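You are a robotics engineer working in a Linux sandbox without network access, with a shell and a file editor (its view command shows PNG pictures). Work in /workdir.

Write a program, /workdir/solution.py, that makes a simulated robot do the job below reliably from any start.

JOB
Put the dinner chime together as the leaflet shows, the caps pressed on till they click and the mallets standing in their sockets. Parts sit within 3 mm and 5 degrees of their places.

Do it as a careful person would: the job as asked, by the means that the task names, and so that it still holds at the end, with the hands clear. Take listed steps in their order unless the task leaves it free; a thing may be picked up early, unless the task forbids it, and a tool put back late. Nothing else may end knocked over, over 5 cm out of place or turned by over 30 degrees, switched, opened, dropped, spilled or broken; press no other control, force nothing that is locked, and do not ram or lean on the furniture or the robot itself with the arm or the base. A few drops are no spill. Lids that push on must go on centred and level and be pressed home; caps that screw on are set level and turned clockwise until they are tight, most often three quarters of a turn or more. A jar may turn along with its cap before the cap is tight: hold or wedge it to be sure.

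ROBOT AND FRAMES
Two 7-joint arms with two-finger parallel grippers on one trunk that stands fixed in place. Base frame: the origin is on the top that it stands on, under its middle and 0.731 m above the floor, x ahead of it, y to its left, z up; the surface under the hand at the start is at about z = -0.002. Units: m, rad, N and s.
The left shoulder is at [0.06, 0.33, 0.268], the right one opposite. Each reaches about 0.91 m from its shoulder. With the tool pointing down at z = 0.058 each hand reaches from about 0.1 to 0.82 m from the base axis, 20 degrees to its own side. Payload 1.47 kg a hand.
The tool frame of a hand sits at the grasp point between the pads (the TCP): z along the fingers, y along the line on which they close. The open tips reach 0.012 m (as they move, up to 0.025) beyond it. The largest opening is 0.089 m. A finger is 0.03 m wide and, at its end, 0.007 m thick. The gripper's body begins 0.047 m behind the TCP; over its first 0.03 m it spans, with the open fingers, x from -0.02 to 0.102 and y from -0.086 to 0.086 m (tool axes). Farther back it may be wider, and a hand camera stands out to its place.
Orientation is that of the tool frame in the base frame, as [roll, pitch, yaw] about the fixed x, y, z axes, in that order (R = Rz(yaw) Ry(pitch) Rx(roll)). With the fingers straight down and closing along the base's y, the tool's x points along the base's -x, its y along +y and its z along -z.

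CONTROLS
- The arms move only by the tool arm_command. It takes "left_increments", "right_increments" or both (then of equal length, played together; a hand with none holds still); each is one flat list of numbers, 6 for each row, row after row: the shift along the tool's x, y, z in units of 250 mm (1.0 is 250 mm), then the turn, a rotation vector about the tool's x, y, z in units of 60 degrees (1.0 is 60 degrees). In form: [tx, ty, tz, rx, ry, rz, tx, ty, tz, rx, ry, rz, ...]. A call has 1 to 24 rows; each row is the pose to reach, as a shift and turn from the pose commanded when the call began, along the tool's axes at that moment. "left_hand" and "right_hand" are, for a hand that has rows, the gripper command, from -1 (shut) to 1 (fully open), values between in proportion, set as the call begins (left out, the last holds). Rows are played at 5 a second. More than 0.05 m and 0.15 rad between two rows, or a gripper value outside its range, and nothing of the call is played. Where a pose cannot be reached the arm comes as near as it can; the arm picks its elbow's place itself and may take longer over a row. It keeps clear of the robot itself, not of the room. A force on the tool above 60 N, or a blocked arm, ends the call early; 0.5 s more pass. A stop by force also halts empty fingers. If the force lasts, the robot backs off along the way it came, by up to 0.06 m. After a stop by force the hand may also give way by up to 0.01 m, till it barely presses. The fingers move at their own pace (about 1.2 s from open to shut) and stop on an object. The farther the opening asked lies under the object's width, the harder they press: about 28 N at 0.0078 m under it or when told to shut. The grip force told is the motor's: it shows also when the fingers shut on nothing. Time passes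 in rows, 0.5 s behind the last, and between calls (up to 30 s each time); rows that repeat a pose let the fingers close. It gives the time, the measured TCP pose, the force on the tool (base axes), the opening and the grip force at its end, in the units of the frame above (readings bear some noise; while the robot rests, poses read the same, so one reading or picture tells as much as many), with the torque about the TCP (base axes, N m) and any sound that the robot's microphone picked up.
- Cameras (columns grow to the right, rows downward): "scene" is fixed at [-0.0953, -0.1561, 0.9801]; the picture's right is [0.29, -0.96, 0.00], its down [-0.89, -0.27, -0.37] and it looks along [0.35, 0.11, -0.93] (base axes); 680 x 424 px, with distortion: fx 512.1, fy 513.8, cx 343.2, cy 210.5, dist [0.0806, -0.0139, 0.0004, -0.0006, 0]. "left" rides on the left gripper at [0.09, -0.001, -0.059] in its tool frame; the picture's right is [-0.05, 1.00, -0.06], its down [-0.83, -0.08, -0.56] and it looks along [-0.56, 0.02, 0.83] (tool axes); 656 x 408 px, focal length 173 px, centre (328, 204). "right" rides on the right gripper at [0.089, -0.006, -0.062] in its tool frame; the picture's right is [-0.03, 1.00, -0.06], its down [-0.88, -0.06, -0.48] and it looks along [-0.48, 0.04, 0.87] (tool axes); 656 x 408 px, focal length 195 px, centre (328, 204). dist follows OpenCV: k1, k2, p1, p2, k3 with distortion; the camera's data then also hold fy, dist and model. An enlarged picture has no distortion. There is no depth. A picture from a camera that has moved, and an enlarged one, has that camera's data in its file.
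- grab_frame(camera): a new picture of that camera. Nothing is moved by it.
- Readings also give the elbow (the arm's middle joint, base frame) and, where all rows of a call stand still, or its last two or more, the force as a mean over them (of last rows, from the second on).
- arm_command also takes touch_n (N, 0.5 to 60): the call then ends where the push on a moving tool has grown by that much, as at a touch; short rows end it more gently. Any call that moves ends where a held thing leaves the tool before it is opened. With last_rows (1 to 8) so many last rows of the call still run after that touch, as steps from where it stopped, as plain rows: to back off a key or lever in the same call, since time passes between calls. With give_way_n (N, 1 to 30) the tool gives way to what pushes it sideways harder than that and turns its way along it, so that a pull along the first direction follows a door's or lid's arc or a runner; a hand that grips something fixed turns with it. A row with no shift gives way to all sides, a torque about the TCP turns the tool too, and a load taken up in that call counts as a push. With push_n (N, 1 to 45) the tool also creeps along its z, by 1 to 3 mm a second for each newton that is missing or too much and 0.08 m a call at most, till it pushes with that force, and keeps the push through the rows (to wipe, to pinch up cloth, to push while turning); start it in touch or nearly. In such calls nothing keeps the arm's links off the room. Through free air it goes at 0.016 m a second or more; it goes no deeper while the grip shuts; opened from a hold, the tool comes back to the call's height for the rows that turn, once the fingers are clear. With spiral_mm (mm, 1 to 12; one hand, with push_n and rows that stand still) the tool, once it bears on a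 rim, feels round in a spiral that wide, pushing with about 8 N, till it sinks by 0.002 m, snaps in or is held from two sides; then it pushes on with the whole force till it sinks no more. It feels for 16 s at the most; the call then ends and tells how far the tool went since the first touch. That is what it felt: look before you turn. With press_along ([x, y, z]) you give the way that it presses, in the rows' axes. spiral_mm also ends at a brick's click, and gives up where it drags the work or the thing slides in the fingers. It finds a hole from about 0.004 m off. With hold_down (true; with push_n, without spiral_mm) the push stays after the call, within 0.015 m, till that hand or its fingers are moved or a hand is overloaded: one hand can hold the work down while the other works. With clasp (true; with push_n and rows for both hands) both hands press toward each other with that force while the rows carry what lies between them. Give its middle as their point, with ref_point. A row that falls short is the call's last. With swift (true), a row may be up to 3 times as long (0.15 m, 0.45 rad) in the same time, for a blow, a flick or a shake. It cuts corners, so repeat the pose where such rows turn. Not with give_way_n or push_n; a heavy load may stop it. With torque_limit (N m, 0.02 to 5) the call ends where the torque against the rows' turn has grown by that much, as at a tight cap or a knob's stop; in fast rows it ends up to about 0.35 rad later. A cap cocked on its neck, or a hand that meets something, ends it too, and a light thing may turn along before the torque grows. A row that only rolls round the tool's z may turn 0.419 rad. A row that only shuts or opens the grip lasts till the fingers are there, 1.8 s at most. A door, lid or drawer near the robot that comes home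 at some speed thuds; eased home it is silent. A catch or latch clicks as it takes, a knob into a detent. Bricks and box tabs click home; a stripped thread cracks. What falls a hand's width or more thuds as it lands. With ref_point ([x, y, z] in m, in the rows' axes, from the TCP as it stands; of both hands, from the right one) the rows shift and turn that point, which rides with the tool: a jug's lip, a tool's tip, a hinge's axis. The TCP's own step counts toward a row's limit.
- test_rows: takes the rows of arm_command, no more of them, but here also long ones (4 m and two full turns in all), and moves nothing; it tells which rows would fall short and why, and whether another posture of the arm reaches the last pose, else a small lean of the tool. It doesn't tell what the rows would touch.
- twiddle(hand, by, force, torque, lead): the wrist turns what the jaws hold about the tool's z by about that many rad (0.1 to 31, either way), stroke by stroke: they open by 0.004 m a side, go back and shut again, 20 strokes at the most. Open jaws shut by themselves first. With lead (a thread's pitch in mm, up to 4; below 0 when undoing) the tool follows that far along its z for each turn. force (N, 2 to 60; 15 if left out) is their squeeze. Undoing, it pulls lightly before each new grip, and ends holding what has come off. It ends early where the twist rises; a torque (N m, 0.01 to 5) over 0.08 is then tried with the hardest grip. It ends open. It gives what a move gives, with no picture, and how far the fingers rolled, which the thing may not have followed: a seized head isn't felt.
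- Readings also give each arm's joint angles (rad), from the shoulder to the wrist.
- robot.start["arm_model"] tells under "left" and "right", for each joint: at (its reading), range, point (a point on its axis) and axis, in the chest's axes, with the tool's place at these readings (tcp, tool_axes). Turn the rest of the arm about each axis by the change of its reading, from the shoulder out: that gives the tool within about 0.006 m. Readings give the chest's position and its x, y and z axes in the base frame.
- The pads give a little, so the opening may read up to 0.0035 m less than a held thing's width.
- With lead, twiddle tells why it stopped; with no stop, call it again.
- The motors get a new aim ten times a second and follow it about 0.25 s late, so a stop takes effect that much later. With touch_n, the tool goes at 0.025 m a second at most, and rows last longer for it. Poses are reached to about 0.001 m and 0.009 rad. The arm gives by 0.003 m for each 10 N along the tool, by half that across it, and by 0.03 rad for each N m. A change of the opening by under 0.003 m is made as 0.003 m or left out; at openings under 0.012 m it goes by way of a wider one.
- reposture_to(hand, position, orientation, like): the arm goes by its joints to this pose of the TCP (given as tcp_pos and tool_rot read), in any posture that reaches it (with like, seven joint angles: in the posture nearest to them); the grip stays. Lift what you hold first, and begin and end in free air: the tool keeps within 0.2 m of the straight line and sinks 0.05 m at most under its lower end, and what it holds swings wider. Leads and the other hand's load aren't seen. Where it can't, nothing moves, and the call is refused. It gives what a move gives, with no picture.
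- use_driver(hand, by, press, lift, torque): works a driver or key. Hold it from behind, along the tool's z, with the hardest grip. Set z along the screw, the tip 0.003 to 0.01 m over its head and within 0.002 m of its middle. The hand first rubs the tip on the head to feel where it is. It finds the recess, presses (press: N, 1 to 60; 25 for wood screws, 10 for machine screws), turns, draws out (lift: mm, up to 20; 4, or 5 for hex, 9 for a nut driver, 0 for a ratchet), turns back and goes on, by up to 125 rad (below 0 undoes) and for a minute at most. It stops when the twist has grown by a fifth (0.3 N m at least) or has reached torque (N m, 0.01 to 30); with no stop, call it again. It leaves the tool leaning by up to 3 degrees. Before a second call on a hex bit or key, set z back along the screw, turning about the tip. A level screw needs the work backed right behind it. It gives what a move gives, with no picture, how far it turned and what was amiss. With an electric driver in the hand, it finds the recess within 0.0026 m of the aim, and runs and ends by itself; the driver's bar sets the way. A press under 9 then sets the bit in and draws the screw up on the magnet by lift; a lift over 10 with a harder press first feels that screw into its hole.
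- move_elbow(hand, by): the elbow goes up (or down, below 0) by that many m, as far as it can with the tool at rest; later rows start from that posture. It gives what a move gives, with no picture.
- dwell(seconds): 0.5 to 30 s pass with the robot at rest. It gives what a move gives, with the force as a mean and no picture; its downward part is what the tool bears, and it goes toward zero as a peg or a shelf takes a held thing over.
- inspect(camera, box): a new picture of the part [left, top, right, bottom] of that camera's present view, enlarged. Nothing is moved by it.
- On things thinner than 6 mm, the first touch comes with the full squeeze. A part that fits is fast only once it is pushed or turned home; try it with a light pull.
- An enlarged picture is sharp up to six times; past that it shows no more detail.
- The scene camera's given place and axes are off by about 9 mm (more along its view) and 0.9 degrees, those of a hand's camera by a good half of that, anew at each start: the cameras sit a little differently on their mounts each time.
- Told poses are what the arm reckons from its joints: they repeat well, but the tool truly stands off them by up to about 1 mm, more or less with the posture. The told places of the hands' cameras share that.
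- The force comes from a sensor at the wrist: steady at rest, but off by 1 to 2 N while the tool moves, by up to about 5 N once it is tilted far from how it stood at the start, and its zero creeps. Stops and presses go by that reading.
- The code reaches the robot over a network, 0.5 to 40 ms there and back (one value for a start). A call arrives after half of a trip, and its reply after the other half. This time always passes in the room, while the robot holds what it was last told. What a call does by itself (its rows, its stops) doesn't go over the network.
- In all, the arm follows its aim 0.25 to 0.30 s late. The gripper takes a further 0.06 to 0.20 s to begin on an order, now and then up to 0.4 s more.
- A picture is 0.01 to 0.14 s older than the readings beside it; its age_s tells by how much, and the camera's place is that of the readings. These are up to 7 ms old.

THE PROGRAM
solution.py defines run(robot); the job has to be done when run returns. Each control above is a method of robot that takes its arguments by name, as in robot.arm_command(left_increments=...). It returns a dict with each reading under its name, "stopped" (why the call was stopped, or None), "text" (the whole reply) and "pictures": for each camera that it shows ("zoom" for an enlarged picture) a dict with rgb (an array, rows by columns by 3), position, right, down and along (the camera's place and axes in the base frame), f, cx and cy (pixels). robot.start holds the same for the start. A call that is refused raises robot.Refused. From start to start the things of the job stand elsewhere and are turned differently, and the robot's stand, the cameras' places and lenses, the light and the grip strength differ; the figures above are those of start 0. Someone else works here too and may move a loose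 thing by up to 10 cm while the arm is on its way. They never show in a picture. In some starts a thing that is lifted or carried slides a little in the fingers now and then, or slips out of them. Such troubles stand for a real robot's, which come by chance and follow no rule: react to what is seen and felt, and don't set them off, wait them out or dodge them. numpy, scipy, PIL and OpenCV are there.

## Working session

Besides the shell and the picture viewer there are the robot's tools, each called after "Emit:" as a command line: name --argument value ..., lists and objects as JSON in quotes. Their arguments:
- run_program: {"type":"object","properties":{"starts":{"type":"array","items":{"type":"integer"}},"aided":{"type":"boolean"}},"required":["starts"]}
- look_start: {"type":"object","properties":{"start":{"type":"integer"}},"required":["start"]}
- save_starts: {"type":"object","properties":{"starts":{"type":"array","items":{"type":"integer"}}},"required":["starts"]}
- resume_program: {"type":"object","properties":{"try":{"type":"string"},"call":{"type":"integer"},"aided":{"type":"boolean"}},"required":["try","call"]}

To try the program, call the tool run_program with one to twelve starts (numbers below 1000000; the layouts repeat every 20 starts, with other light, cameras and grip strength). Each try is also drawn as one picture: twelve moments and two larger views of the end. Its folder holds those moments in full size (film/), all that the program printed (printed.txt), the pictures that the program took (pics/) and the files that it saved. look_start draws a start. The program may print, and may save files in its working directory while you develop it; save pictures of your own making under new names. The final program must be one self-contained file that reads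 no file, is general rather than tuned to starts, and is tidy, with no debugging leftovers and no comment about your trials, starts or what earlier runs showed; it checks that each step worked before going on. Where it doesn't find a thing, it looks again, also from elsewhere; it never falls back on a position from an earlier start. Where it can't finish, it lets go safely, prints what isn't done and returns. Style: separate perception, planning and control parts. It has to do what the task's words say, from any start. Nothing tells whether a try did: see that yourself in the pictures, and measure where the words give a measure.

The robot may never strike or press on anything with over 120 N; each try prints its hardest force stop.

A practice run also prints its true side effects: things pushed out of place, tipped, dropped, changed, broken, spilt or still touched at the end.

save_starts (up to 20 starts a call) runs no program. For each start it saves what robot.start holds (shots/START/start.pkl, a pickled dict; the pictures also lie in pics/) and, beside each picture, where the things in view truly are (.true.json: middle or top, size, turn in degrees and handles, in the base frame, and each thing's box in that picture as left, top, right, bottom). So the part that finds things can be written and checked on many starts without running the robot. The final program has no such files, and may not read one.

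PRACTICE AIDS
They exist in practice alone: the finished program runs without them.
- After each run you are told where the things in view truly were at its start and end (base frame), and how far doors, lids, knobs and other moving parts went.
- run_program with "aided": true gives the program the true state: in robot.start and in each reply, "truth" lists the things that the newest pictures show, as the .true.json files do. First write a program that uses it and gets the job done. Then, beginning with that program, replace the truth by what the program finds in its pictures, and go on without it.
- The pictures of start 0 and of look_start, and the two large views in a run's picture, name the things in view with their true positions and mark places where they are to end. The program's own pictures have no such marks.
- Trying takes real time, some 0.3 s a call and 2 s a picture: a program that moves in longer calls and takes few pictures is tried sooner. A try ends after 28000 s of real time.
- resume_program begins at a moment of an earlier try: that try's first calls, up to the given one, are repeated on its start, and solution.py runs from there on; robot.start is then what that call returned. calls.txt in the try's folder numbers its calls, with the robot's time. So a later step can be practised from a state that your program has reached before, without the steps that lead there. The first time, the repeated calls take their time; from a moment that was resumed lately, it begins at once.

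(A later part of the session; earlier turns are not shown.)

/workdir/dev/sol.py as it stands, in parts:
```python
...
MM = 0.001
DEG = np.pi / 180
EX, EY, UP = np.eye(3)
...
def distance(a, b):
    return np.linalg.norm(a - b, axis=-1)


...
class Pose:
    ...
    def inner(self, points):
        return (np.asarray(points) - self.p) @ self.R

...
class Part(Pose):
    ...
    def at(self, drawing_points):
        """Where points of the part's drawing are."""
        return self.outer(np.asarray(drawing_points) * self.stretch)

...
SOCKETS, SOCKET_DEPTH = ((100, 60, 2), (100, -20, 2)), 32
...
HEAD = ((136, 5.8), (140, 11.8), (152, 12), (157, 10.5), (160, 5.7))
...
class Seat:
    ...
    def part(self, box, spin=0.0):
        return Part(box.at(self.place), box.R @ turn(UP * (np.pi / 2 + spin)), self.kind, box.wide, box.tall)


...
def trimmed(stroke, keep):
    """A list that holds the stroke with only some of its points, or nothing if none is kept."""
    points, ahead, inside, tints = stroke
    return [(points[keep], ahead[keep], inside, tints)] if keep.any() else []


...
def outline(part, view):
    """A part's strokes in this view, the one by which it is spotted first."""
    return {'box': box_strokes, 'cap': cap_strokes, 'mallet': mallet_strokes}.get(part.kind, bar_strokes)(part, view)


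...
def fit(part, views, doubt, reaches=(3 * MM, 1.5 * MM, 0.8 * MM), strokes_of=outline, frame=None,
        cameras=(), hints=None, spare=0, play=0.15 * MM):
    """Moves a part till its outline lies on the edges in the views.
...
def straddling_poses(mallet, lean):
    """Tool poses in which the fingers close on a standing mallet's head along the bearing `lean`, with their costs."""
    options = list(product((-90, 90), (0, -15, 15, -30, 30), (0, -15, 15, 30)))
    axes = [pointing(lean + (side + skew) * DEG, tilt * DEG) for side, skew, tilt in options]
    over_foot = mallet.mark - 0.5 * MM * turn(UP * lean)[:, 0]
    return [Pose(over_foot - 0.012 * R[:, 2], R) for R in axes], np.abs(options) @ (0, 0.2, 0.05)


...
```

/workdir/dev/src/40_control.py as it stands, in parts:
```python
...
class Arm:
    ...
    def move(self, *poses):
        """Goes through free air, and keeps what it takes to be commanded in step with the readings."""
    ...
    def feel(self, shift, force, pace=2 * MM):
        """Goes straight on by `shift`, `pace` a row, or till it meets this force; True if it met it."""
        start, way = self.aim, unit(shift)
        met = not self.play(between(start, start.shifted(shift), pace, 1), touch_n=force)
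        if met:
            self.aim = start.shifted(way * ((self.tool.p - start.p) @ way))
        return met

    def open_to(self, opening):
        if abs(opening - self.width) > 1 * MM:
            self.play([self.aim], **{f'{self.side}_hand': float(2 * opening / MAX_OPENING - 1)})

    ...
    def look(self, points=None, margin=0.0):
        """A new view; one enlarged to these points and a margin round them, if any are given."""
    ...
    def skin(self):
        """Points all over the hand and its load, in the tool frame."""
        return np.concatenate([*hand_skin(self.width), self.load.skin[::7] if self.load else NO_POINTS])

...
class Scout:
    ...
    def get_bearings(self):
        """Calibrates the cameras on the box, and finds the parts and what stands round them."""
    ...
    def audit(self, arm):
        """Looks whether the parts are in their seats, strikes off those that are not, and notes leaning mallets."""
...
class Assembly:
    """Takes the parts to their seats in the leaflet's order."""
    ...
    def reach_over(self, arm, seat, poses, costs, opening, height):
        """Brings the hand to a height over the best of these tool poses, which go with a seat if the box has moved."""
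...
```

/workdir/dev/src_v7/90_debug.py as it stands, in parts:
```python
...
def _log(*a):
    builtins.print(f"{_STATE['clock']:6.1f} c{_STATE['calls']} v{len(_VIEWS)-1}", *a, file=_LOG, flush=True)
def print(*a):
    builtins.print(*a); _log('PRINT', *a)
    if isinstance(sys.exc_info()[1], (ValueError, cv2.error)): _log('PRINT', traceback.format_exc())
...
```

Emit:
run_program --starts '[337,309,310,311,312,313,314,315,316,318,319,320]' --aided false

```text
start 337: the simulator could not run this start; take another

start 309: the program ran to its end; ended at 907 s after 564 calls; force stops 0; side effects: none; picture: runs/057_start309/film.png
truly, at the start (base frame, m): chime box middle [0.275, -0.032, 0.026], turned 3.0 degrees; red spot tone bar middle [0.271, 0.21, 0.011], turned 93.0 degrees; yellow spot tone bar middle [0.289, 0.336, 0.011], turned 101.0 degrees; green spot tone bar middle [0.286, 0.161, 0.011], turned 88.0 degrees; blue spot tone bar middle [0.282, 0.279, 0.011], turned 91.0 degrees; chime mallet middle [0.327, -0.296, 0.014], turned -89.0 degrees; chime mallet middle [0.328, -0.349, 0.014], turned -89.0 degrees; bar cap middle [0.343, -0.191, 0.002], turned -81.0 degrees; bar cap middle [0.198, -0.327, 0.002], turned -130.0 degrees; bar cap middle [0.353, -0.233, 0.007], turned 12.0 degrees; bar cap middle [0.387, -0.217, 0.007], turned 60.0 degrees; mallet tray middle [0.333, -0.296, 0.005], turned -89.0 degrees; leaflet middle [0.555, -0.082, 0.122], turned -87.0 degrees; bar tray middle [0.289, 0.239, 0.001], turned -92.0 degrees; yellow t-shirt middle [0.472, -0.504, 0.028], its own corners (two of the hem, then the upper outer ends) [[0.463, -0.431, 0.0], [0.475, -0.498, 0.0], [0.384, -0.556, 0.0], [0.54, -0.449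, 0.0]], the middle of its top edge [0.456, -0.584, 0.003], 21% lying open; clothes basket middle [0.463, -0.502, 0.034], turned -176.0 degrees
truly, at the end (base frame, m): chime box middle [0.275, -0.032, 0.026], turned 3.0 degrees; red spot tone bar middle [0.188, -0.036, 0.043], turned -177.0 degrees; yellow spot tone bar middle [0.238, -0.034, 0.043], turned 3.0 degrees; green spot tone bar middle [0.288, -0.03, 0.043], turned -177.0 degrees; blue spot tone bar middle [0.339, -0.028, 0.043], turned -177.0 degrees; chime mallet middle [0.373, -0.046, 0.079], turned -7.0 degrees; chime mallet middle [0.366, 0.031, 0.079], turned -107.0 degrees; bar cap middle [0.286, 0.009, 0.055], turned -49.0 degrees; bar cap middle [0.185, 0.015, 0.055], turned -76.0 degrees; bar cap middle [0.236, 0.011, 0.055], turned 62.0 degrees; bar cap middle [0.337, 0.008, 0.055], turned 75.0 degrees; mallet tray middle [0.333, -0.296, 0.005], turned -89.0 degrees; yellow t-shirt middle [0.472, -0.504, 0.028], its own corners (two of the hem, then the upper outer ends) [[0.463, -0.431, 0.0], [0.475, -0.498, 0.0], [0.384, -0.556, 0.0], [0.54, -0.449, 0.0]], the middle of its top edge [0.456, -0.584, 0.003], 21% lying open; clothes basket middle [0.463, -0.502, 0.034], turned -176.0 degrees; bar tray middle [0.289, 0.239, 0.001], turned -92.0 degrees
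While fitting the cap of the green bar: it is no longer where it was seen.
Note: the first mallet leans a little, within the play of its socket.
The chime is put together.

start 310: the program ran to its end; ended at 1008 s after 636 calls; force stops 0; side effects: none; picture: runs/057_start310/film.png
truly, at the start (base frame, m): chime box middle [0.342, -0.046, 0.029], turned 177.0 degrees; red spot tone bar middle [0.411, 0.201, 0.013], turned -93.0 degrees; yellow spot tone bar middle [0.402, 0.328, 0.013], turned 90.0 degrees; green spot tone bar middle [0.401, 0.149, 0.013], turned 90.0 degrees; blue spot tone bar middle [0.401, 0.269, 0.013], turned 90.0 degrees; chime mallet middle [0.343, -0.334, 0.016], turned -91.0 degrees; chime mallet middle [0.341, -0.394, 0.016], turned -91.0 degrees; bar cap middle [0.213, -0.216, 0.002], turned 77.0 degrees; bar cap middle [0.207, -0.347, 0.002], turned 60.0 degrees; bar cap middle [0.399, -0.2, 0.002], turned -115.0 degrees; bar cap middle [0.451, -0.267, 0.008], turned -97.0 degrees; mallet tray middle [0.35, -0.335, 0.005], turned -91.0 degrees; leaflet middle [0.65, -0.066, 0.132], turned -95.0 degrees; bar tray middle [0.401, 0.239, 0.001], turned -90.0 degrees; yellow t-shirt middle [0.489, -0.599, 0.033], its own corners (two of the hem, then the upper outer ends) [[0.489, -0.514, 0.0], [0.494, -0.592, 0.0], [0.382, -0.645, -0.001], [0.574, -0.545, -0.001]], the middle of its top edge [0.46, -0.687, 0.004], 21% lying open; clothes basket middle [0.48, -0.595, 0.037], turned 177.0 degrees
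truly, at the end (base frame, m): chime box middle [0.342, -0.046, 0.029], turned 177.0 degrees; red spot tone bar middle [0.44, -0.051, 0.048], turned 177.0 degrees; yellow spot tone bar middle [0.384, -0.048, 0.048], turned -3.0 degrees; green spot tone bar middle [0.327, -0.045, 0.048], turned -3.0 degrees; blue spot tone bar middle [0.27, -0.042, 0.048], turned -3.0 degrees; chime mallet middle [0.23, -0.106, 0.089], turned 48.0 degrees; chime mallet middle [0.234, -0.019, 0.089], turned 126.0 degrees; bar cap middle [0.437, -0.108, 0.062], turned 25.0 degrees; bar cap middle [0.268, -0.083, 0.062], turned 81.0 degrees; bar cap middle [0.381, -0.099, 0.062], turned -88.0 degrees; bar cap middle [0.325, -0.091, 0.062], turned -30.0 degrees; mallet tray middle [0.35, -0.335, 0.005], turned -91.0 degrees; bar tray middle [0.401, 0.239, 0.001], turned -90.0 degrees; yellow t-shirt middle [0.489, -0.599, 0.033], its own corners (two of the hem, then the upper outer ends) [[0.489, -0.514, 0.0], [0.494, -0.592, 0.0], [0.381, -0.645, -0.001], [0.574, -0.545, -0.001]], the middle of its top edge [0.46, -0.687, 0.004], 21% lying open; clothes basket middle [0.48, -0.595, 0.037], turned 177.0 degrees
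While fitting the cap of the yellow bar: it is no longer where it was seen.
While fitting the cap of the blue bar: the right arm did not get to its pose.
While fitting the first mallet: it found no way there; nothing moved.
The chime is put together.

start 311: the program ran to its end; ended at 893 s after 545 calls; force stops 0; side effects: none; picture: runs/057_start311/film.png
truly, at the start (base frame, m): chime box middle [0.24, 0.022, 0.031], turned 159.0 degrees; red spot tone bar middle [0.256, 0.33, 0.017], turned -83.0 degrees; yellow spot tone bar middle [0.262, 0.286, 0.017], turned 97.0 degrees; green spot tone bar middle [0.252, 0.386, 0.017], turned 104.0 degrees; blue spot tone bar middle [0.267, 0.242, 0.017], turned -83.0 degrees; chime mallet middle [0.291, -0.231, 0.02], turned -87.0 degrees; chime mallet middle [0.294, -0.286, 0.02], turned -87.0 degrees; bar cap middle [0.278, -0.113, 0.007], turned 71.0 degrees; bar cap middle [0.207, -0.185, 0.013], turned -30.0 degrees; bar cap middle [0.169, -0.15, 0.007], turned -64.0 degrees; bar cap middle [0.369, -0.184, 0.013], turned 39.0 degrees; leaflet middle [0.51, -0.027, 0.129], turned -83.0 degrees; mallet tray middle [0.297, -0.232, 0.01], turned -87.0 degrees; yellow t-shirt middle [0.435, -0.424, 0.033], its own corners (two of the hem, then the upper outer ends) [[0.427, -0.351, 0.005], [0.438, -0.418, 0.005], [0.346, -0.475, 0.005], [0.503, -0.37, 0.005]], the middle of its top edge [0.418, -0.503, 0.008], 20% lying open; bar tray middle [0.259, 0.308, 0.007], turned -83.0 degrees; clothes basket middle [0.426, -0.422, 0.039], turned -177.0 degrees
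truly, at the end (base frame, m): chime box middle [0.241, 0.022, 0.031], turned 159.0 degrees; red spot tone bar middle [0.325, -0.009, 0.048], turned 159.0 degrees; yellow spot tone bar middle [0.276, 0.009, 0.048], turned -21.0 degrees; green spot tone bar middle [0.228, 0.028, 0.048], turned -21.0 degrees; blue spot tone bar middle [0.179, 0.045, 0.048], turned -21.0 degrees; chime mallet middle [0.126, 0.001, 0.085], turned 26.0 degrees; chime mallet middle [0.154, 0.077, 0.085], turned 132.0 degrees; bar cap middle [0.26, -0.035, 0.061], turned 123.0 degrees; bar cap middle [0.213, -0.012, 0.061], turned 19.0 degrees; bar cap middle [0.307, -0.059, 0.061], turned -75.0 degrees; bar cap middle [0.165, 0.011, 0.061], turned -15.0 degrees; yellow t-shirt middle [0.435, -0.424, 0.033], its own corners (two of the hem, then the upper outer ends) [[0.427, -0.351, 0.005], [0.438, -0.418, 0.005], [0.346, -0.475, 0.005], [0.503, -0.37, 0.005]], the middle of its top edge [0.418, -0.503, 0.008], 20% lying open; clothes basket middle [0.426, -0.422, 0.039], turned -177.0 degrees; bar tray middle [0.259, 0.308, 0.007], turned -83.0 degrees; mallet tray middle [0.297, -0.231, 0.01], turned -87.0 degrees
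While fitting the cap of the yellow bar: it has slipped out of the fingers.
The chime is put together.

start 312: the program ran to its end; ended at 803 s after 511 calls; force stops 0; side effects: none; picture: runs/057_start312/film.png
truly, at the start (base frame, m): chime box middle [0.258, 0.053, 0.03], turned -22.0 degrees; red spot tone bar middle [0.36, 0.303, 0.014], turned 77.0 degrees; yellow spot tone bar middle [0.366, 0.418, 0.014], turned 83.0 degrees; green spot tone bar middle [0.347, 0.253, 0.014], turned 79.0 degrees; blue spot tone bar middle [0.366, 0.352, 0.014], turned 82.0 degrees; chime mallet middle [0.344, -0.212, 0.015], turned -90.0 degrees; chime mallet middle [0.344, -0.266, 0.015], turned -90.0 degrees; bar cap middle [0.214, -0.108, 0.003], turned 0.0 degrees; bar cap middle [0.254, -0.185, 0.009], turned -142.0 degrees; bar cap middle [0.384, -0.157, 0.009], turned -111.0 degrees; bar cap middle [0.422, -0.138, 0.009], turned 59.0 degrees; bar tray middle [0.355, 0.33, 0.003], turned -96.0 degrees; mallet tray middle [0.351, -0.213, 0.006], turned -90.0 degrees; leaflet middle [0.591, 0.036, 0.112], turned -88.0 degrees; yellow t-shirt middle [0.485, -0.424, 0.029], its own corners (two of the hem, then the upper outer ends) [[0.479, -0.349, 0.001], [0.488, -0.418, 0.001], [0.393, -0.473, 0.0], [0.557, -0.37, 0.0]], the middle of its top edge [0.466, -0.504, 0.004], 20% lying open; clothes basket middle [0.476, -0.422, 0.034], turned -179.0 degrees
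truly, at the end (base frame, m): chime box middle [0.259, 0.053, 0.03], turned -22.0 degrees; red spot tone bar middle [0.177, 0.086, 0.048], turned -22.0 degrees; yellow spot tone bar middle [0.225, 0.067, 0.048], turned -22.0 degrees; green spot tone bar middle [0.272, 0.049, 0.048], turned -22.0 degrees; blue spot tone bar middle [0.32, 0.029, 0.048], turned -22.0 degrees; chime mallet middle [0.343, -0.002, 0.088], turned 26.0 degrees; chime mallet middle [0.373, 0.073, 0.089], turned 25.0 degrees; bar cap middle [0.195, 0.134, 0.062], turned 9.0 degrees; bar cap middle [0.333, 0.063, 0.062], turned -154.0 degrees; bar cap middle [0.287, 0.086, 0.062], turned -83.0 degrees; bar cap middle [0.241, 0.11, 0.062], turned 87.0 degrees; bar tray middle [0.355, 0.33, 0.003], turned -96.0 degrees; yellow t-shirt middle [0.485, -0.424, 0.029], its own corners (two of the hem, then the upper outer ends) [[0.479, -0.349, 0.001], [0.488, -0.418, 0.001], [0.393, -0.473, 0.0], [0.557, -0.37, 0.0]], the middle of its top edge [0.466, -0.504, 0.004], 20% lying open; clothes basket middle [0.476, -0.422, 0.034], turned -179.0 degrees; mallet tray middle [0.351, -0.211, 0.006], turned -90.0 degrees
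The chime is put together.

start 313: the program ran to its end; ended at 785 s after 478 calls; force stops 0; side effects: none; picture: runs/057_start313/film.png
truly, at the start (base frame, m): chime box middle [0.287, 0.021, 0.028], turned 74.0 degrees; red spot tone bar middle [0.399, 0.364, 0.015], turned 73.0 degrees; yellow spot tone bar middle [0.376, 0.271, 0.015], turned 76.0 degrees; green spot tone bar middle [0.366, 0.22, 0.015], turned 81.0 degrees; blue spot tone bar middle [0.385, 0.313, 0.015], turned 77.0 degrees; chime mallet middle [0.291, -0.238, 0.016], turned -95.0 degrees; chime mallet middle [0.287, -0.289, 0.016], turned -95.0 degrees; bar cap middle [0.267, -0.133, 0.004], turned -43.0 degrees; bar cap middle [0.173, -0.18, 0.004], turned 168.0 degrees; bar cap middle [0.176, -0.112, 0.004], turned -7.0 degrees; bar cap middle [0.368, -0.207, 0.01], turned 166.0 degrees; leaflet middle [0.557, -0.011, 0.118], turned -97.0 degrees; bar tray middle [0.381, 0.291, 0.005], turned -103.0 degrees; mallet tray middle [0.297, -0.239, 0.007], turned -95.0 degrees; yellow t-shirt middle [0.397, -0.467, 0.031], its own corners (two of the hem, then the upper outer ends) [[0.401, -0.393, 0.003], [0.401, -0.461, 0.003], [0.3, -0.503, 0.002], [0.475, -0.424, 0.002]], the middle of its top edge [0.366, -0.543, 0.006], 20% lying open; clothes basket middle [0.388, -0.463, 0.036], turned 173.0 degrees
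truly, at the end (base frame, m): chime box middle [0.287, 0.022, 0.028], turned 74.0 degrees; red spot tone bar middle [0.264, -0.059, 0.045], turned 74.0 degrees; yellow spot tone bar middle [0.278, -0.013, 0.045], turned 74.0 degrees; green spot tone bar middle [0.291, 0.034, 0.045], turned 74.0 degrees; blue spot tone bar middle [0.305, 0.08, 0.045], turned 74.0 degrees; chime mallet middle [0.331, 0.105, 0.081], turned 17.0 degrees; chime mallet middle [0.26, 0.126, 0.081], turned 119.0 degrees; bar cap middle [0.271, 0.09, 0.057], turned -20.0 degrees; bar cap middle [0.236, 0.0, 0.057], turned 153.0 degrees; bar cap middle [0.217, -0.045, 0.057], turned 36.0 degrees; bar cap middle [0.254, 0.045, 0.057], turned -151.0 degrees; yellow t-shirt middle [0.397, -0.467, 0.031], its own corners (two of the hem, then the upper outer ends) [[0.401, -0.393, 0.003], [0.401, -0.461, 0.003], [0.3, -0.503, 0.002], [0.475, -0.424, 0.002]], the middle of its top edge [0.366, -0.543, 0.006], 20% lying open; clothes basket middle [0.388, -0.463, 0.036], turned 173.0 degrees; bar tray middle [0.381, 0.291, 0.005], turned -103.0 degrees; mallet tray middle [0.297, -0.239, 0.007], turned -95.0 degrees
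The chime is put together.

start 314: the program ran to its end; ended at 1069 s after 716 calls; force stops 0; side effects: none; picture: runs/057_start314/film.png
truly, at the start (base frame, m): chime box middle [0.276, -0.057, 0.029], turned -101.0 degrees; red spot tone bar middle [0.395, 0.14, 0.013], turned -97.0 degrees; yellow spot tone bar middle [0.418, 0.2, 0.013], turned 79.0 degrees; green spot tone bar middle [0.404, 0.316, 0.013], turned 83.0 degrees; blue spot tone bar middle [0.404, 0.257, 0.013], turned 73.0 degrees; chime mallet middle [0.344, -0.39, 0.013], turned -97.0 degrees; chime mallet middle [0.337, -0.444, 0.013], turned -97.0 degrees; bar cap middle [0.325, -0.338, 0.007], turned -118.0 degrees; bar cap middle [0.269, -0.339, 0.007], turned -152.0 degrees; bar cap middle [0.416, -0.358, 0.007], turned 20.0 degrees; mallet tray middle [0.351, -0.392, 0.004], turned -97.0 degrees; leaflet middle [0.632, -0.173, 0.129], turned -102.0 degrees; bar tray middle [0.412, 0.236, 0.001], turned -101.0 degrees; yellow t-shirt middle [0.47, -0.657, 0.032], its own corners (two of the hem, then the upper outer ends) [[0.473, -0.572, -0.001], [0.474, -0.65, -0.001], [0.359, -0.699, -0.001], [0.558, -0.607, -0.001]], the middle of its top edge [0.436, -0.744, 0.003], 21% lying open; clothes basket middle [0.46, -0.653, 0.034], turned 174.0 degrees
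truly, at the end (base frame, m): chime box middle [0.276, -0.057, 0.029], turned -101.0 degrees; red spot tone bar middle [0.293, 0.03, 0.048], turned -101.0 degrees; yellow spot tone bar middle [0.283, -0.021, 0.048], turned 79.0 degrees; green spot tone bar middle [0.274, -0.072, 0.048], turned 79.0 degrees; blue spot tone bar middle [0.264, -0.121, 0.048], turned 79.0 degrees; chime mallet middle [0.316, -0.166, 0.089], turned 20.0 degrees; chime mallet middle [0.238, -0.15, 0.089], turned 161.0 degrees; bar cap middle [0.329, -0.029, 0.062], turned -68.0 degrees; bar cap middle [0.344, 0.021, 0.062], turned 140.0 degrees; bar cap middle [0.314, -0.079, 0.062], turned -102.0 degrees; bar cap middle [0.3, -0.129, 0.062], turned 89.0 degrees; mallet tray middle [0.351, -0.391, 0.004], turned -97.0 degrees; bar tray middle [0.412, 0.238, 0.001], turned -102.0 degrees; yellow t-shirt middle [0.47, -0.657, 0.032], its own corners (two of the hem, then the upper outer ends) [[0.473, -0.572, -0.001], [0.474, -0.65, -0.001], [0.359, -0.699, -0.001], [0.558, -0.607, -0.001]], the middle of its top edge [0.436, -0.744, 0.003], 21% lying open; clothes basket middle [0.46, -0.653, 0.034], turned 174.0 degrees; leaflet middle [0.632, -0.173, 0.129], turned -102.0 degrees
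While fitting the yellow bar: it has slipped out of the fingers.
While fitting the cap of the red bar: it has slipped out of the fingers.
While fitting the cap of the red bar: it does not go down.
While fitting the cap of the red bar: it does not go down.
The chime is put together.

start 315: the program ran to its end; ended at 888 s after 574 calls; force stops 0; side effects: none; picture: runs/057_start315/film.png
truly, at the start (base frame, m): chime box middle [0.287, -0.051, 0.029], turned -79.0 degrees; red spot tone bar middle [0.256, 0.187, 0.014], turned -89.0 degrees; yellow spot tone bar middle [0.253, 0.289, 0.014], turned 95.0 degrees; green spot tone bar middle [0.26, 0.14, 0.014], turned -83.0 degrees; blue spot tone bar middle [0.255, 0.24, 0.014], turned 96.0 degrees; chime mallet middle [0.298, -0.335, 0.016], turned -84.0 degrees; chime mallet middle [0.303, -0.386, 0.016], turned -84.0 degrees; bar cap middle [0.207, -0.211, 0.004], turned -96.0 degrees; bar cap middle [0.315, -0.192, 0.004], turned 3.0 degrees; bar cap middle [0.147, -0.29, 0.004], turned 96.0 degrees; bar cap middle [0.355, -0.266, 0.01], turned -113.0 degrees; leaflet middle [0.505, 0.007, 0.126], turned -84.0 degrees; bar tray middle [0.254, 0.211, 0.004], turned -85.0 degrees; mallet tray middle [0.304, -0.335, 0.007], turned -84.0 degrees; yellow t-shirt middle [0.441, -0.546, 0.031], its own corners (two of the hem, then the upper outer ends) [[0.431, -0.472, 0.002], [0.444, -0.539, 0.002], [0.352, -0.6, 0.002], [0.51, -0.488, 0.002]], the middle of its top edge [0.426, -0.626, 0.006], 20% lying open; clothes basket middle [0.432, -0.544, 0.034], turned -175.0 degrees
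truly, at the end (base frame, m): chime box middle [0.287, -0.051, 0.029], turned -79.0 degrees; red spot tone bar middle [0.272, 0.032, 0.046], turned -80.0 degrees; yellow spot tone bar middle [0.281, -0.016, 0.046], turned 100.0 degrees; green spot tone bar middle [0.291, -0.064, 0.046], turned -80.0 degrees; blue spot tone bar middle [0.299, -0.113, 0.046], turned 101.0 degrees; chime mallet middle [0.286, -0.147, 0.082], turned 175.0 degrees; chime mallet middle [0.36, -0.133, 0.082], turned -7.0 degrees; bar cap middle [0.32, 0.042, 0.058], turned 14.0 degrees; bar cap middle [0.333, -0.106, 0.058], turned 33.0 degrees; bar cap middle [0.324, -0.008, 0.058], turned 79.0 degrees; bar cap middle [0.328, -0.057, 0.058], turned -62.0 degrees; mallet tray middle [0.304, -0.334, 0.007], turned -84.0 degrees; yellow t-shirt middle [0.441, -0.546, 0.031], its own corners (two of the hem, then the upper outer ends) [[0.431, -0.472, 0.002], [0.444, -0.539, 0.002], [0.352, -0.6, 0.002], [0.51, -0.488, 0.002]], the middle of its top edge [0.426, -0.626, 0.006], 20% lying open; clothes basket middle [0.432, -0.544, 0.034], turned -175.0 degrees; bar tray middle [0.254, 0.211, 0.004], turned -85.0 degrees
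While fitting the cap of the yellow bar: it is no longer where it was seen.
The chime is put together.

start 316: the program ran to its end; ended at 779 s after 537 calls; force stops 0; side effects: none; picture: runs/057_start316/film.png
truly, at the start (base frame, m): chime box middle [0.179, 0.064, 0.031], turned 106.0 degrees; red spot tone bar middle [0.248, 0.313, 0.015], turned 88.0 degrees; yellow spot tone bar middle [0.267, 0.363, 0.015], turned 85.0 degrees; green spot tone bar middle [0.272, 0.42, 0.015], turned -84.0 degrees; blue spot tone bar middle [0.268, 0.265, 0.015], turned 88.0 degrees; chime mallet middle [0.236, -0.215, 0.017], turned -101.0 degrees; chime mallet middle [0.236, -0.249, 0.017], turned -104.0 degrees; bar cap middle [0.091, -0.21, 0.006], turned -157.0 degrees; bar cap middle [0.097, -0.128, 0.006], turned 90.0 degrees; bar cap middle [0.268, -0.16, 0.011], turned -23.0 degrees; bar cap middle [0.339, -0.186, 0.011], turned 163.0 degrees; leaflet middle [0.501, 0.074, 0.134], turned -92.0 degrees; bar tray middle [0.27, 0.342, 0.005], turned -92.0 degrees; mallet tray middle [0.254, -0.201, 0.008], turned -104.0 degrees
truly, at the end (base frame, m): chime box middle [0.179, 0.064, 0.031], turned 106.0 degrees; red spot tone bar middle [0.202, -0.017, 0.049], turned 106.0 degrees; yellow spot tone bar middle [0.188, 0.03, 0.049], turned 106.0 degrees; green spot tone bar middle [0.176, 0.077, 0.049], turned -74.0 degrees; blue spot tone bar middle [0.163, 0.124, 0.049], turned 106.0 degrees; chime mallet middle [0.172, 0.159, 0.087], turned 63.0 degrees; chime mallet middle [0.1, 0.139, 0.087], turned -98.0 degrees; bar cap middle [0.147, 0.018, 0.062], turned 178.0 degrees; bar cap middle [0.154, -0.03, 0.062], turned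 -17.0 degrees; bar cap middle [0.129, 0.114, 0.062], turned 14.0 degrees; bar cap middle [0.138, 0.066, 0.062], turned 62.0 degrees; yellow t-shirt middle [0.359, -0.441, 0.033], its own corners (two of the hem, then the upper outer ends) [[0.359, -0.364, 0.003], [0.363, -0.434, 0.003], [0.262, -0.484, 0.003], [0.436, -0.392, 0.003]], the middle of its top edge [0.334, -0.52, 0.007], 20% lying open; clothes basket middle [0.35, -0.438, 0.035], turned 177.0 degrees; bar tray middle [0.27, 0.342, 0.005], turned -92.0 degrees; mallet tray middle [0.254, -0.2, 0.008], turned -104.0 degrees; leaflet middle [0.501, 0.074, 0.134], turned -92.0 degrees
The chime is put together.

start 318: the program ran to its end; ended at 834 s after 524 calls; force stops 0; side effects: none; picture: runs/057_start318/film.png
truly, at the start (base frame, m): chime box middle [0.281, -0.009, 0.03], turned -167.0 degrees; red spot tone bar middle [0.356, 0.339, 0.01], turned 84.0 degrees; yellow spot tone bar middle [0.346, 0.238, 0.01], turned 84.0 degrees; green spot tone bar middle [0.34, 0.187, 0.01], turned 84.0 degrees; blue spot tone bar middle [0.351, 0.288, 0.01], turned -98.0 degrees; chime mallet middle [0.39, -0.337, 0.013], turned 5.0 degrees; chime mallet middle [0.452, -0.331, 0.013], turned 5.0 degrees; bar cap middle [0.31, -0.393, 0.006], turned 62.0 degrees; bar cap middle [0.254, -0.312, 0.0], turned 102.0 degrees; bar cap middle [0.228, -0.194, 0.0], turned 132.0 degrees; bar cap middle [0.303, -0.255, 0.006], turned -2.0 degrees; mallet tray middle [0.39, -0.329, 0.003], turned 5.0 degrees; leaflet middle [0.603, 0.0, 0.133], turned -85.0 degrees; bar tray middle [0.348, 0.263, -0.002], turned -96.0 degrees; yellow t-shirt middle [0.562, -0.568, 0.029], its own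 corners (two of the hem, then the upper outer ends) [[0.55, -0.485, -0.003], [0.565, -0.56, -0.003], [0.463, -0.629, -0.004], [0.638, -0.503, -0.004]], the middle of its top edge [0.546, -0.658, 0.001], 21% lying open; clothes basket middle [0.552, -0.565, 0.034], turned -175.0 degrees
truly, at the end (base frame, m): chime box middle [0.281, -0.009, 0.03], turned -167.0 degrees; red spot tone bar middle [0.379, 0.015, 0.05], turned 13.0 degrees; yellow spot tone bar middle [0.322, 0.001, 0.05], turned 13.0 degrees; green spot tone bar middle [0.266, -0.012, 0.05], turned 13.0 degrees; blue spot tone bar middle [0.209, -0.026, 0.05], turned -167.0 degrees; chime mallet middle [0.189, -0.1, 0.096], turned 37.0 degrees; chime mallet middle [0.167, -0.013, 0.096], turned 97.0 degrees; bar cap middle [0.219, -0.066, 0.066], turned 151.0 degrees; bar cap middle [0.393, -0.042, 0.066], turned 106.0 degrees; bar cap middle [0.335, -0.049, 0.066], turned 115.0 degrees; bar cap middle [0.277, -0.057, 0.066], turned 22.0 degrees; mallet tray middle [0.39, -0.329, 0.003], turned 5.0 degrees; bar tray middle [0.348, 0.263, -0.002], turned -96.0 degrees; yellow t-shirt middle [0.562, -0.568, 0.029], its own corners (two of the hem, then the upper outer ends) [[0.55, -0.485, -0.003], [0.565, -0.56, -0.003], [0.463, -0.629, -0.004], [0.638, -0.503, -0.004]], the middle of its top edge [0.546, -0.658, 0.001], 21% lying open; clothes basket middle [0.552, -0.565, 0.034], turned -175.0 degrees
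While fitting the cap of the blue bar: it is no longer where it was seen.
The chime is put together.

start 319: the program ran to its end; ended at 753 s after 472 calls; force stops 0; side effects: none; picture: runs/057_start319/film.png
truly, at the start (base frame, m): chime box middle [0.272, -0.062, 0.029], turned 6.0 degrees; red spot tone bar middle [0.421, 0.198, 0.011], turned -98.0 degrees; yellow spot tone bar middle [0.418, 0.133, 0.011], turned 92.0 degrees; green spot tone bar middle [0.396, 0.315, 0.011], turned 87.0 degrees; blue spot tone bar middle [0.411, 0.252, 0.011], turned -94.0 degrees; chime mallet middle [0.346, -0.394, 0.011], turned -4.0 degrees; chime mallet middle [0.404, -0.398, 0.011], turned -4.0 degrees; bar cap middle [0.338, -0.285, 0.005], turned -25.0 degrees; bar cap middle [0.279, -0.422, 0.005], turned 2.0 degrees; bar cap middle [0.256, -0.489, 0.005], turned -57.0 degrees; bar cap middle [0.306, -0.275, 0.005], turned 63.0 degrees; leaflet middle [0.625, -0.207, 0.14], turned -89.0 degrees; mallet tray middle [0.347, -0.386, 0.001], turned -4.0 degrees; bar tray middle [0.411, 0.225, -0.002], turned -90.0 degrees
truly, at the end (base frame, m): chime box middle [0.272, -0.062, 0.029], turned 6.0 degrees; red spot tone bar middle [0.178, -0.072, 0.05], turned -174.0 degrees; yellow spot tone bar middle [0.232, -0.065, 0.05], turned 6.0 degrees; green spot tone bar middle [0.287, -0.06, 0.05], turned 6.0 degrees; blue spot tone bar middle [0.342, -0.054, 0.05], turned -174.0 degrees; chime mallet middle [0.379, -0.072, 0.095], turned 2.0 degrees; chime mallet middle [0.37, 0.012, 0.095], turned 20.0 degrees; bar cap middle [0.172, -0.017, 0.065], turned 92.0 degrees; bar cap middle [0.337, -0.016, 0.065], turned 59.0 degrees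; bar cap middle [0.282, -0.017, 0.065], turned 61.0 degrees; bar cap middle [0.227, -0.017, 0.065], turned 120.0 degrees; mallet tray middle [0.346, -0.386, 0.001], turned -4.0 degrees; bar tray middle [0.411, 0.225, -0.002], turned -90.0 degrees; yellow t-shirt middle [0.48, -0.654, 0.029], its own corners (two of the hem, then the upper outer ends) [[0.482, -0.569, -0.004], [0.485, -0.647, -0.004], [0.371, -0.699, -0.004], [0.567, -0.601, -0.004]], the middle of its top edge [0.45, -0.742, 0.0], 20% lying open; clothes basket middle [0.471, -0.65, 0.032], turned 176.0 degrees; leaflet middle [0.625, -0.207, 0.14], turned -89.0 degrees
The chime is put together.

start 320: the program ran to its end; ended at 742 s after 458 calls; force stops 0; side effects: none; picture: runs/057_start320/film.png
truly, at the start (base frame, m): chime box middle [0.324, -0.02, 0.031], turned -86.0 degrees; red spot tone bar middle [0.263, 0.231, 0.014], turned 92.0 degrees; yellow spot tone bar middle [0.248, 0.18, 0.014], turned 87.0 degrees; green spot tone bar middle [0.265, 0.342, 0.014], turned 86.0 degrees; blue spot tone bar middle [0.272, 0.289, 0.014], turned -85.0 degrees; chime mallet middle [0.307, -0.283, 0.017], turned -85.0 degrees; chime mallet middle [0.311, -0.337, 0.017], turned -85.0 degrees; bar cap middle [0.301, -0.168, 0.005], turned -82.0 degrees; bar cap middle [0.23, -0.241, 0.011], turned 49.0 degrees; bar cap middle [0.329, -0.212, 0.011], turned -113.0 degrees; bar cap middle [0.399, -0.219, 0.011], turned 154.0 degrees; leaflet middle [0.538, 0.011, 0.118], turned -89.0 degrees; mallet tray middle [0.313, -0.283, 0.008], turned -85.0 degrees; bar tray middle [0.262, 0.257, 0.004], turned -88.0 degrees; yellow t-shirt middle [0.468, -0.504, 0.032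], its own corners (two of the hem, then the upper outer ends) [[0.459, -0.429, 0.003], [0.471, -0.497, 0.003], [0.378, -0.557, 0.003], [0.538, -0.447, 0.003]], the middle of its top edge [0.452, -0.586, 0.006], 21% lying open; clothes basket middle [0.459, -0.502, 0.037], turned -176.0 degrees
truly, at the end (base frame, m): chime box middle [0.324, -0.02, 0.031], turned -86.0 degrees; red spot tone bar middle [0.318, 0.068, 0.049], turned 94.0 degrees; yellow spot tone bar middle [0.322, 0.018, 0.049], turned 94.0 degrees; green spot tone bar middle [0.326, -0.034, 0.049], turned -85.0 degrees; blue spot tone bar middle [0.329, -0.085, 0.049], turned -85.0 degrees; chime mallet middle [0.312, -0.119, 0.087], turned -33.0 degrees; chime mallet middle [0.391, -0.114, 0.087], turned -153.0 degrees; bar cap middle [0.366, -0.03, 0.062], turned -58.0 degrees; bar cap middle [0.369, 0.073, 0.062], turned 114.0 degrees; bar cap middle [0.367, 0.021, 0.062], turned -89.0 degrees; bar cap middle [0.365, -0.082, 0.062], turned 158.0 degrees; mallet tray middle [0.313, -0.283, 0.008], turned -85.0 degrees; yellow t-shirt middle [0.468, -0.504, 0.032], its own corners (two of the hem, then the upper outer ends) [[0.459, -0.429, 0.003], [0.471, -0.497, 0.003], [0.378, -0.557, 0.003], [0.538, -0.447, 0.003]], the middle of its top edge [0.452, -0.586, 0.006], 21% lying open; clothes basket middle [0.459, -0.502, 0.037], turned -176.0 degrees; bar tray middle [0.262, 0.257, 0.004], turned -88.0 degrees
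The chime is put together.
```

```bash
cd /workdir/dev && cmp ../solution.py ../runs/057_start320/solution.py && echo "solution.py = the one tried in 057"; cat ../runs/057_start309/printed.txt | cut -c1-200
cat > t83.py <<'EOF'
import numpy as np
# true end places (mm) as told by run 057: box (x,y,z,turn), bars r,y,g,b (x,y,z,turn), mallets, caps
R={
309:[(275,-32,26,3),(188,-36,43,-177),(238,-34,43,3),(288,-30,43,-177),(339,-28,43,-177),(373,-46,79),(366,31,79),(286,9,55),(185,15,55),(236,11,55),(337,8,55)],
310:[(342,-46,29,177),(440,-51,48,177),(384,-48,48,-3),(327,-45,48,-3),(270,-42,48,-3),(230,-106,89),(234,-19,89),(437,-108,62),(268,-83,62),(381,-99,62),(325,-91,62)],
311:[(241,22,31,159),(325,-9,48,159),(276,9,48,-21),(228,28,48,-21),(179,45,48,-21),(126,1,85),(154,77,85),(260,-35,61),(213,-12,61),(307,-59,61),(165,11,61)],
312:[(259,53,30,-22),(177,86,48,-22),(225,67,48,-22),(272,49,48,-22),(320,29,48,-22),(343,-2,88),(373,73,89),(195,134,62),(333,63,62),(287,86,62),(241,110,62)],
313:[(287,22,28,74),(264,-59,45,74),(278,-13,45,74),(291,34,45,74),(305,80,45,74),(331,105,81),(260,126,81),(271,90,57),(236,0,57),(217,-45,57),(254,45,57)],
314:[(276,-57,29,-101),(293,30,48,-101),(283,-21,48,79),(274,-72,48,79),(264,-121,48,79),(316,-166,89),(238,-150,89),(329,-29,62),(344,21,62),(314,-79,62),(300,-129,62)],
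315:[(287,-51,29,-79),(272,32,46,-80),(281,-16,46,100),(291,-64,46,-80),(299,-113,46,101),(286,-147,82),(360,-133,82),(320,42,58),(333,-106,58),(324,-8,58),(328,-57,58)],
316:[(179,64,31,106),(202,-17,49,106),(188,30,49,106),(176,77,49,-74),(163,124,49,106),(172,159,87),(100,139,87),(147,18,62),(154,-30,62),(129,114,62),(138,66,62)],
318:[(281,-9,30,-167),(379,15,50,13),(322,1,50,13),(266,-12,50,13),(209,-26,50,-167),(189,-100,96),(167,-13,96),(219,-66,66),(393,-42,66),(335,-49,66),(277,-57,66)],
319:[(272,-62,29,6),(178,-72,50,-174),(232,-65,50,6),(287,-60,50,6),(342,-54,50,-174),(379,-72,95),(370,12,95),(172,-17,65),(337,-16,65),(282,-17,65),(227,-17,65)],
320:[(324,-20,31,-86),(318,68,49,94),(322,18,49,94),(326,-34,49,-85),(329,-85,49,-85),(312,-119,87),(391,-114,87),(366,-30,62),(369,73,62),(367,21,62),(365,-82,62)],
}
X=(-90,-38,14,66); L=(190,168,150,134)
bars=np.array([(x,0) for x in X]); caps=np.array([(x,.276*l) for x,l in zip(X,L)]); soc=np.array([(100,60),(100,-20)])
for k,r in R.items():
    b=np.array(r[0],float); best=None
    P=np.array([p[:2] for p in r[1:]])-b[:2]
    for a in np.radians(b[3]+np.linspace(-.5,.5,11)):
        Q=P@np.array([[np.cos(a),-np.sin(a)],[np.sin(a),np.cos(a)]])
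        for s in np.arange(.88,1.14,.002):
            near=lambda A,B:np.linalg.norm(A[:,None]-s*B,axis=-1).min(0)
            e=np.r_[np.linalg.norm(Q[:4]-s*bars,axis=1),near(Q[6:],caps),near(Q[4:6],soc)]
            if best is None or (e[:8]**2).sum()<best[0]: best=((e[:8]**2).sum(),s,e)
    _,s,e=best; z=np.array([p[2] for p in r[1:]])-b[2]
    print(k,f'scale {s:.3f} worst mm: bars {e[:4].max():.1f} caps {e[4:8].max():.1f} mallets {e[8:].max():.1f}; bar turn {max(abs((p[3]-b[3]+90)%180-90) for p in r[1:5]):.0f} deg; heights bars {set(z[:4].tolist())} caps {set(z[6:].tolist())} mallets {set(z[4:6].tolist())}')
EOF
python t83.py
python - <<'EOF'
import cv2,glob,numpy as np
ims=[]
for s in (309,310,311,312,313,314,315,316,318,319,320):
    im=cv2.imread(sorted(glob.glob(f'/workdir/runs/057_start{s}/film/11_*.png'))[0]); im=cv2.resize(im,(510,318),interpolation=cv2.INTER_AREA)
    cv2.putText(im,str(s),(230,310),0,.8,(0,255,255),2); ims.append(im)
ims.append(ims[0]*0)
cv2.imwrite('/workdir/dev/ends057.png',np.vstack([np.hstack(ims[k:k+3]) for k in range(0,12,3)]))
EOF
```

```text
solution.py = the one tried in 057
While fitting the cap of the green bar: it is no longer where it was seen.
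Note: the first mallet leans a little, within the play of its socket.
The chime is put together.
309 scale 0.972 worst mm: bars 1.4 caps 0.8 mallets 3.0; bar turn 0 deg; heights bars {17.0} caps {29.0} mallets {53.0}
310 scale 1.092 worst mm: bars 0.6 caps 0.8 mallets 0.4; bar turn 0 deg; heights bars {19.0} caps {33.0} mallets {60.0}
311 scale 1.002 worst mm: bars 1.1 caps 1.1 mallets 1.0; bar turn 0 deg; heights bars {17.0} caps {30.0} mallets {54.0}
312 scale 0.988 worst mm: bars 1.1 caps 0.6 mallets 1.3; bar turn 0 deg; heights bars {18.0} caps {32.0} mallets {58.0, 59.0}
313 scale 0.928 worst mm: bars 1.4 caps 0.4 mallets 1.1; bar turn 0 deg; heights bars {17.0} caps {29.0} mallets {53.0}
314 scale 0.992 worst mm: bars 1.5 caps 0.8 mallets 0.7; bar turn 0 deg; heights bars {19.0} caps {33.0} mallets {60.0}
315 scale 0.946 worst mm: bars 1.6 caps 0.5 mallets 0.7; bar turn 1 deg; heights bars {17.0} caps {29.0} mallets {53.0}
316 scale 0.936 worst mm: bars 0.7 caps 0.4 mallets 0.2; bar turn 0 deg; heights bars {18.0} caps {31.0} mallets {56.0}
318 scale 1.118 worst mm: bars 0.7 caps 0.8 mallets 1.1; bar turn 0 deg; heights bars {20.0} caps {36.0} mallets {66.0}
319 scale 1.056 worst mm: bars 1.2 caps 0.5 mallets 0.4; bar turn 0 deg; heights bars {21.0} caps {36.0} mallets {66.0}
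320 scale 0.988 worst mm: bars 1.0 caps 0.7 mallets 1.0; bar turn 1 deg; heights bars {18.0} caps {31.0} mallets {56.0}
```

View /workdir/dev/ends057.png

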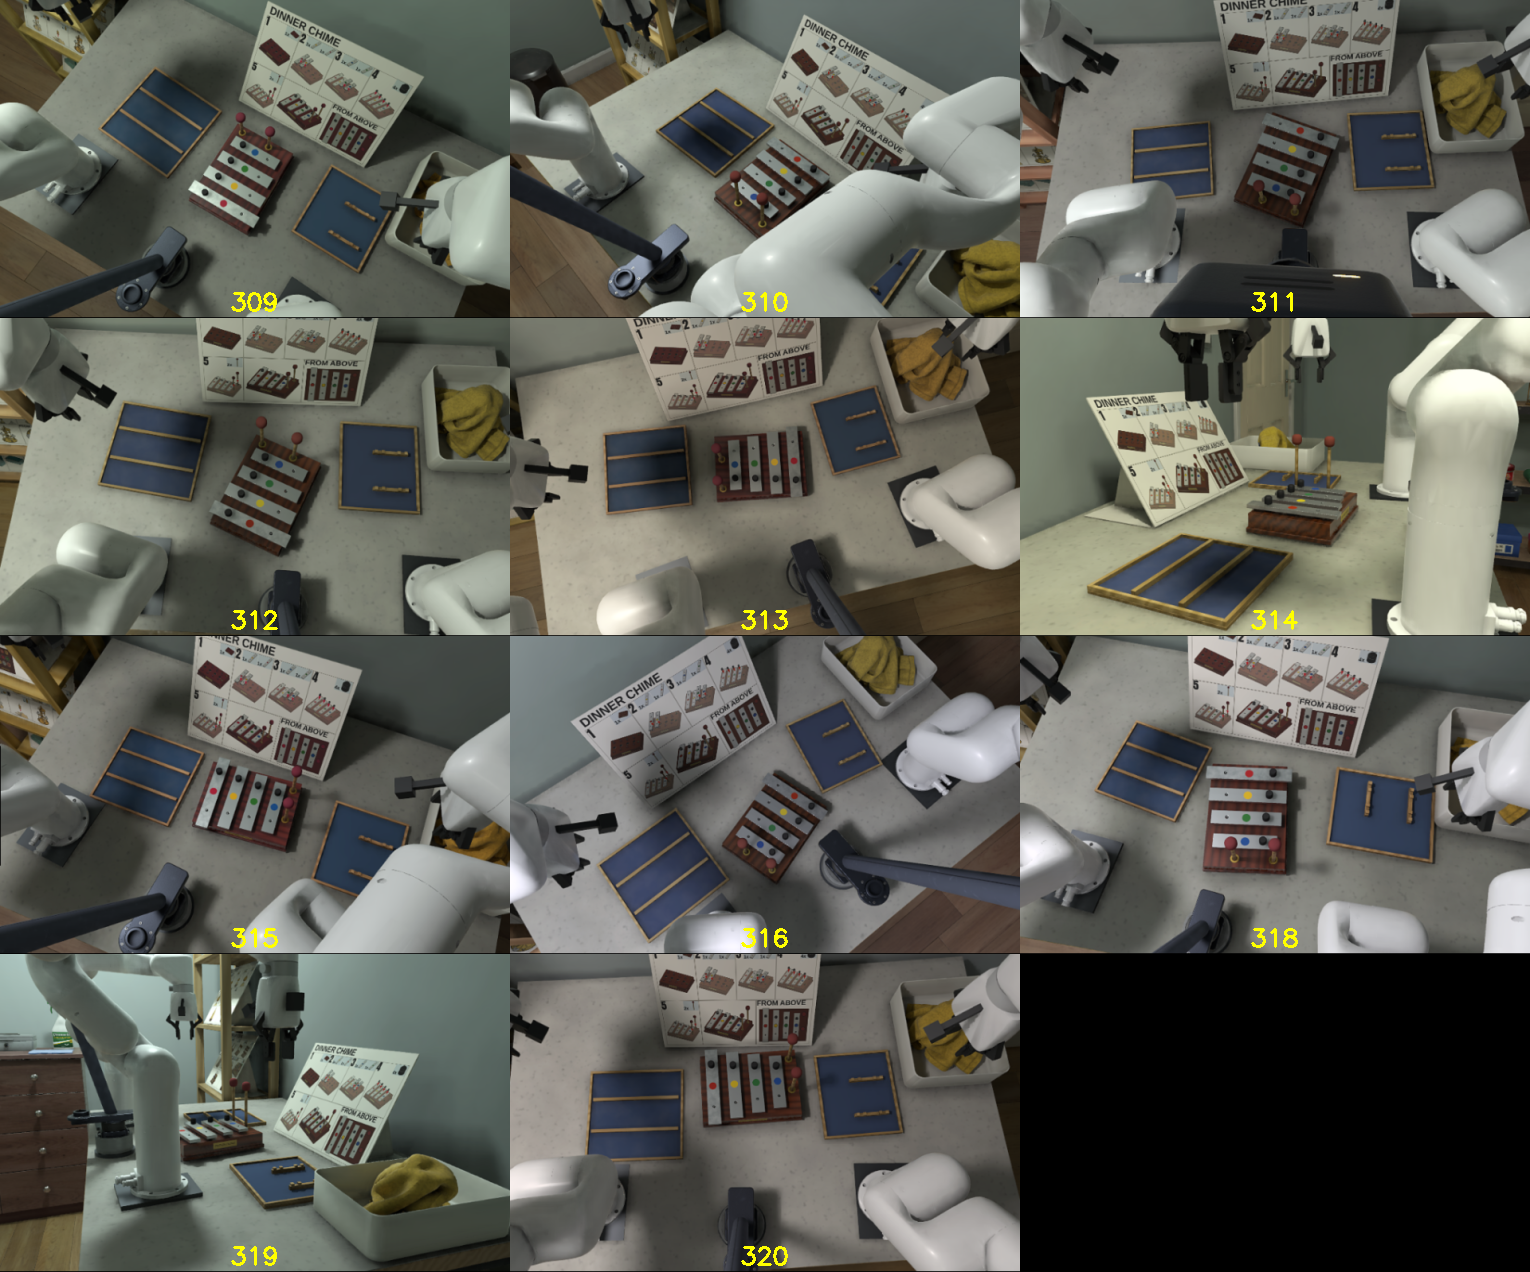

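```bash
cd /workdir/dev && cp -r src src_v8 && cat > x2.py <<'EOF'

def _lean(job, arm, seat, tag):
    m = seat.part(job.bench.box)
    v = arm.look(m.skin[::20], 0.01)
    def above(mallet, view):
        return [rest for stroke in outline(mallet, view) for rest in trimmed(stroke, stroke[0][:, 2] > SOCKET_DEPTH)]
    s = fit(m, [v], (0, 0, 0.5 * MM, 2 * DEG, 2 * DEG, 0, 0, 0), (6 * MM, 3 * MM, 1 * MM), above)
    T = [t for t in _STATE['truth'] or [] if t['name'] == 'chime mallet']
    t = min(T, key=lambda t: distance(m.at((0, 0, 80)), t['centre'])) if T else None
    _log('LEAN', tag, f'm{s.match:.2f} head(tool)', (s.mark - m.mark) @ arm.tool.R * 1000, 'upright at', arm.tool.inner(m.mark) * 1000, f'w{arm.width*1000:.1f} F', arm.force,
         'true', t and (np.array(t['centre']) - m.at((0, 0, 80))) @ arm.tool.R * 1000, t and t.get('tilt'))
def _straighten(self, arm, seat):
    mallet = seat.part(self.bench.box)
    head = 2 * max(radius for _, radius in HEAD) * mallet.wide * MM
    self.reach_over(arm, seat, *straddling_poses(mallet, self.bench.leaning[seat]), head + 0.028, 0.04)
    above = arm.aim
    arm.feel(-UP * 0.04, 4); _lean(self, arm, seat, 'down')
    for play in (-3, 2, 28):
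        arm.open_to(head + play * MM); _lean(self, arm, seat, f'{play} at once')
        arm.play([arm.aim] * 3); _lean(self, arm, seat, f'{play} later')
    arm.move(above); _lean(self, arm, seat, 'up')
def _work(self):
    self.scout.get_bearings(); arm = self.arms[1]
    for k in range(5):
        self.scout.audit(arm)
        if not self.bench.leaning: break
        for seat in self.bench.leaning: _log('GO', seat.name); _straighten(self, arm, seat)
Assembly.work = _work
EOF
python resume.py 055_start301 507 x2.py; tail -3 ../runs/054_start301/calls.txt
```

```text
229076 ['the blue bar', 'the cap of the blue bar', 'the cap of the green bar', 'the cap of the red bar', 'the cap of the yellow bar', 'the first mallet', 'the green bar', 'the red bar', 'the second mallet', 'the yellow bar']
559 882.6 s test_rows
560 887.1 s arm_command
561 887.9 s arm_command
```

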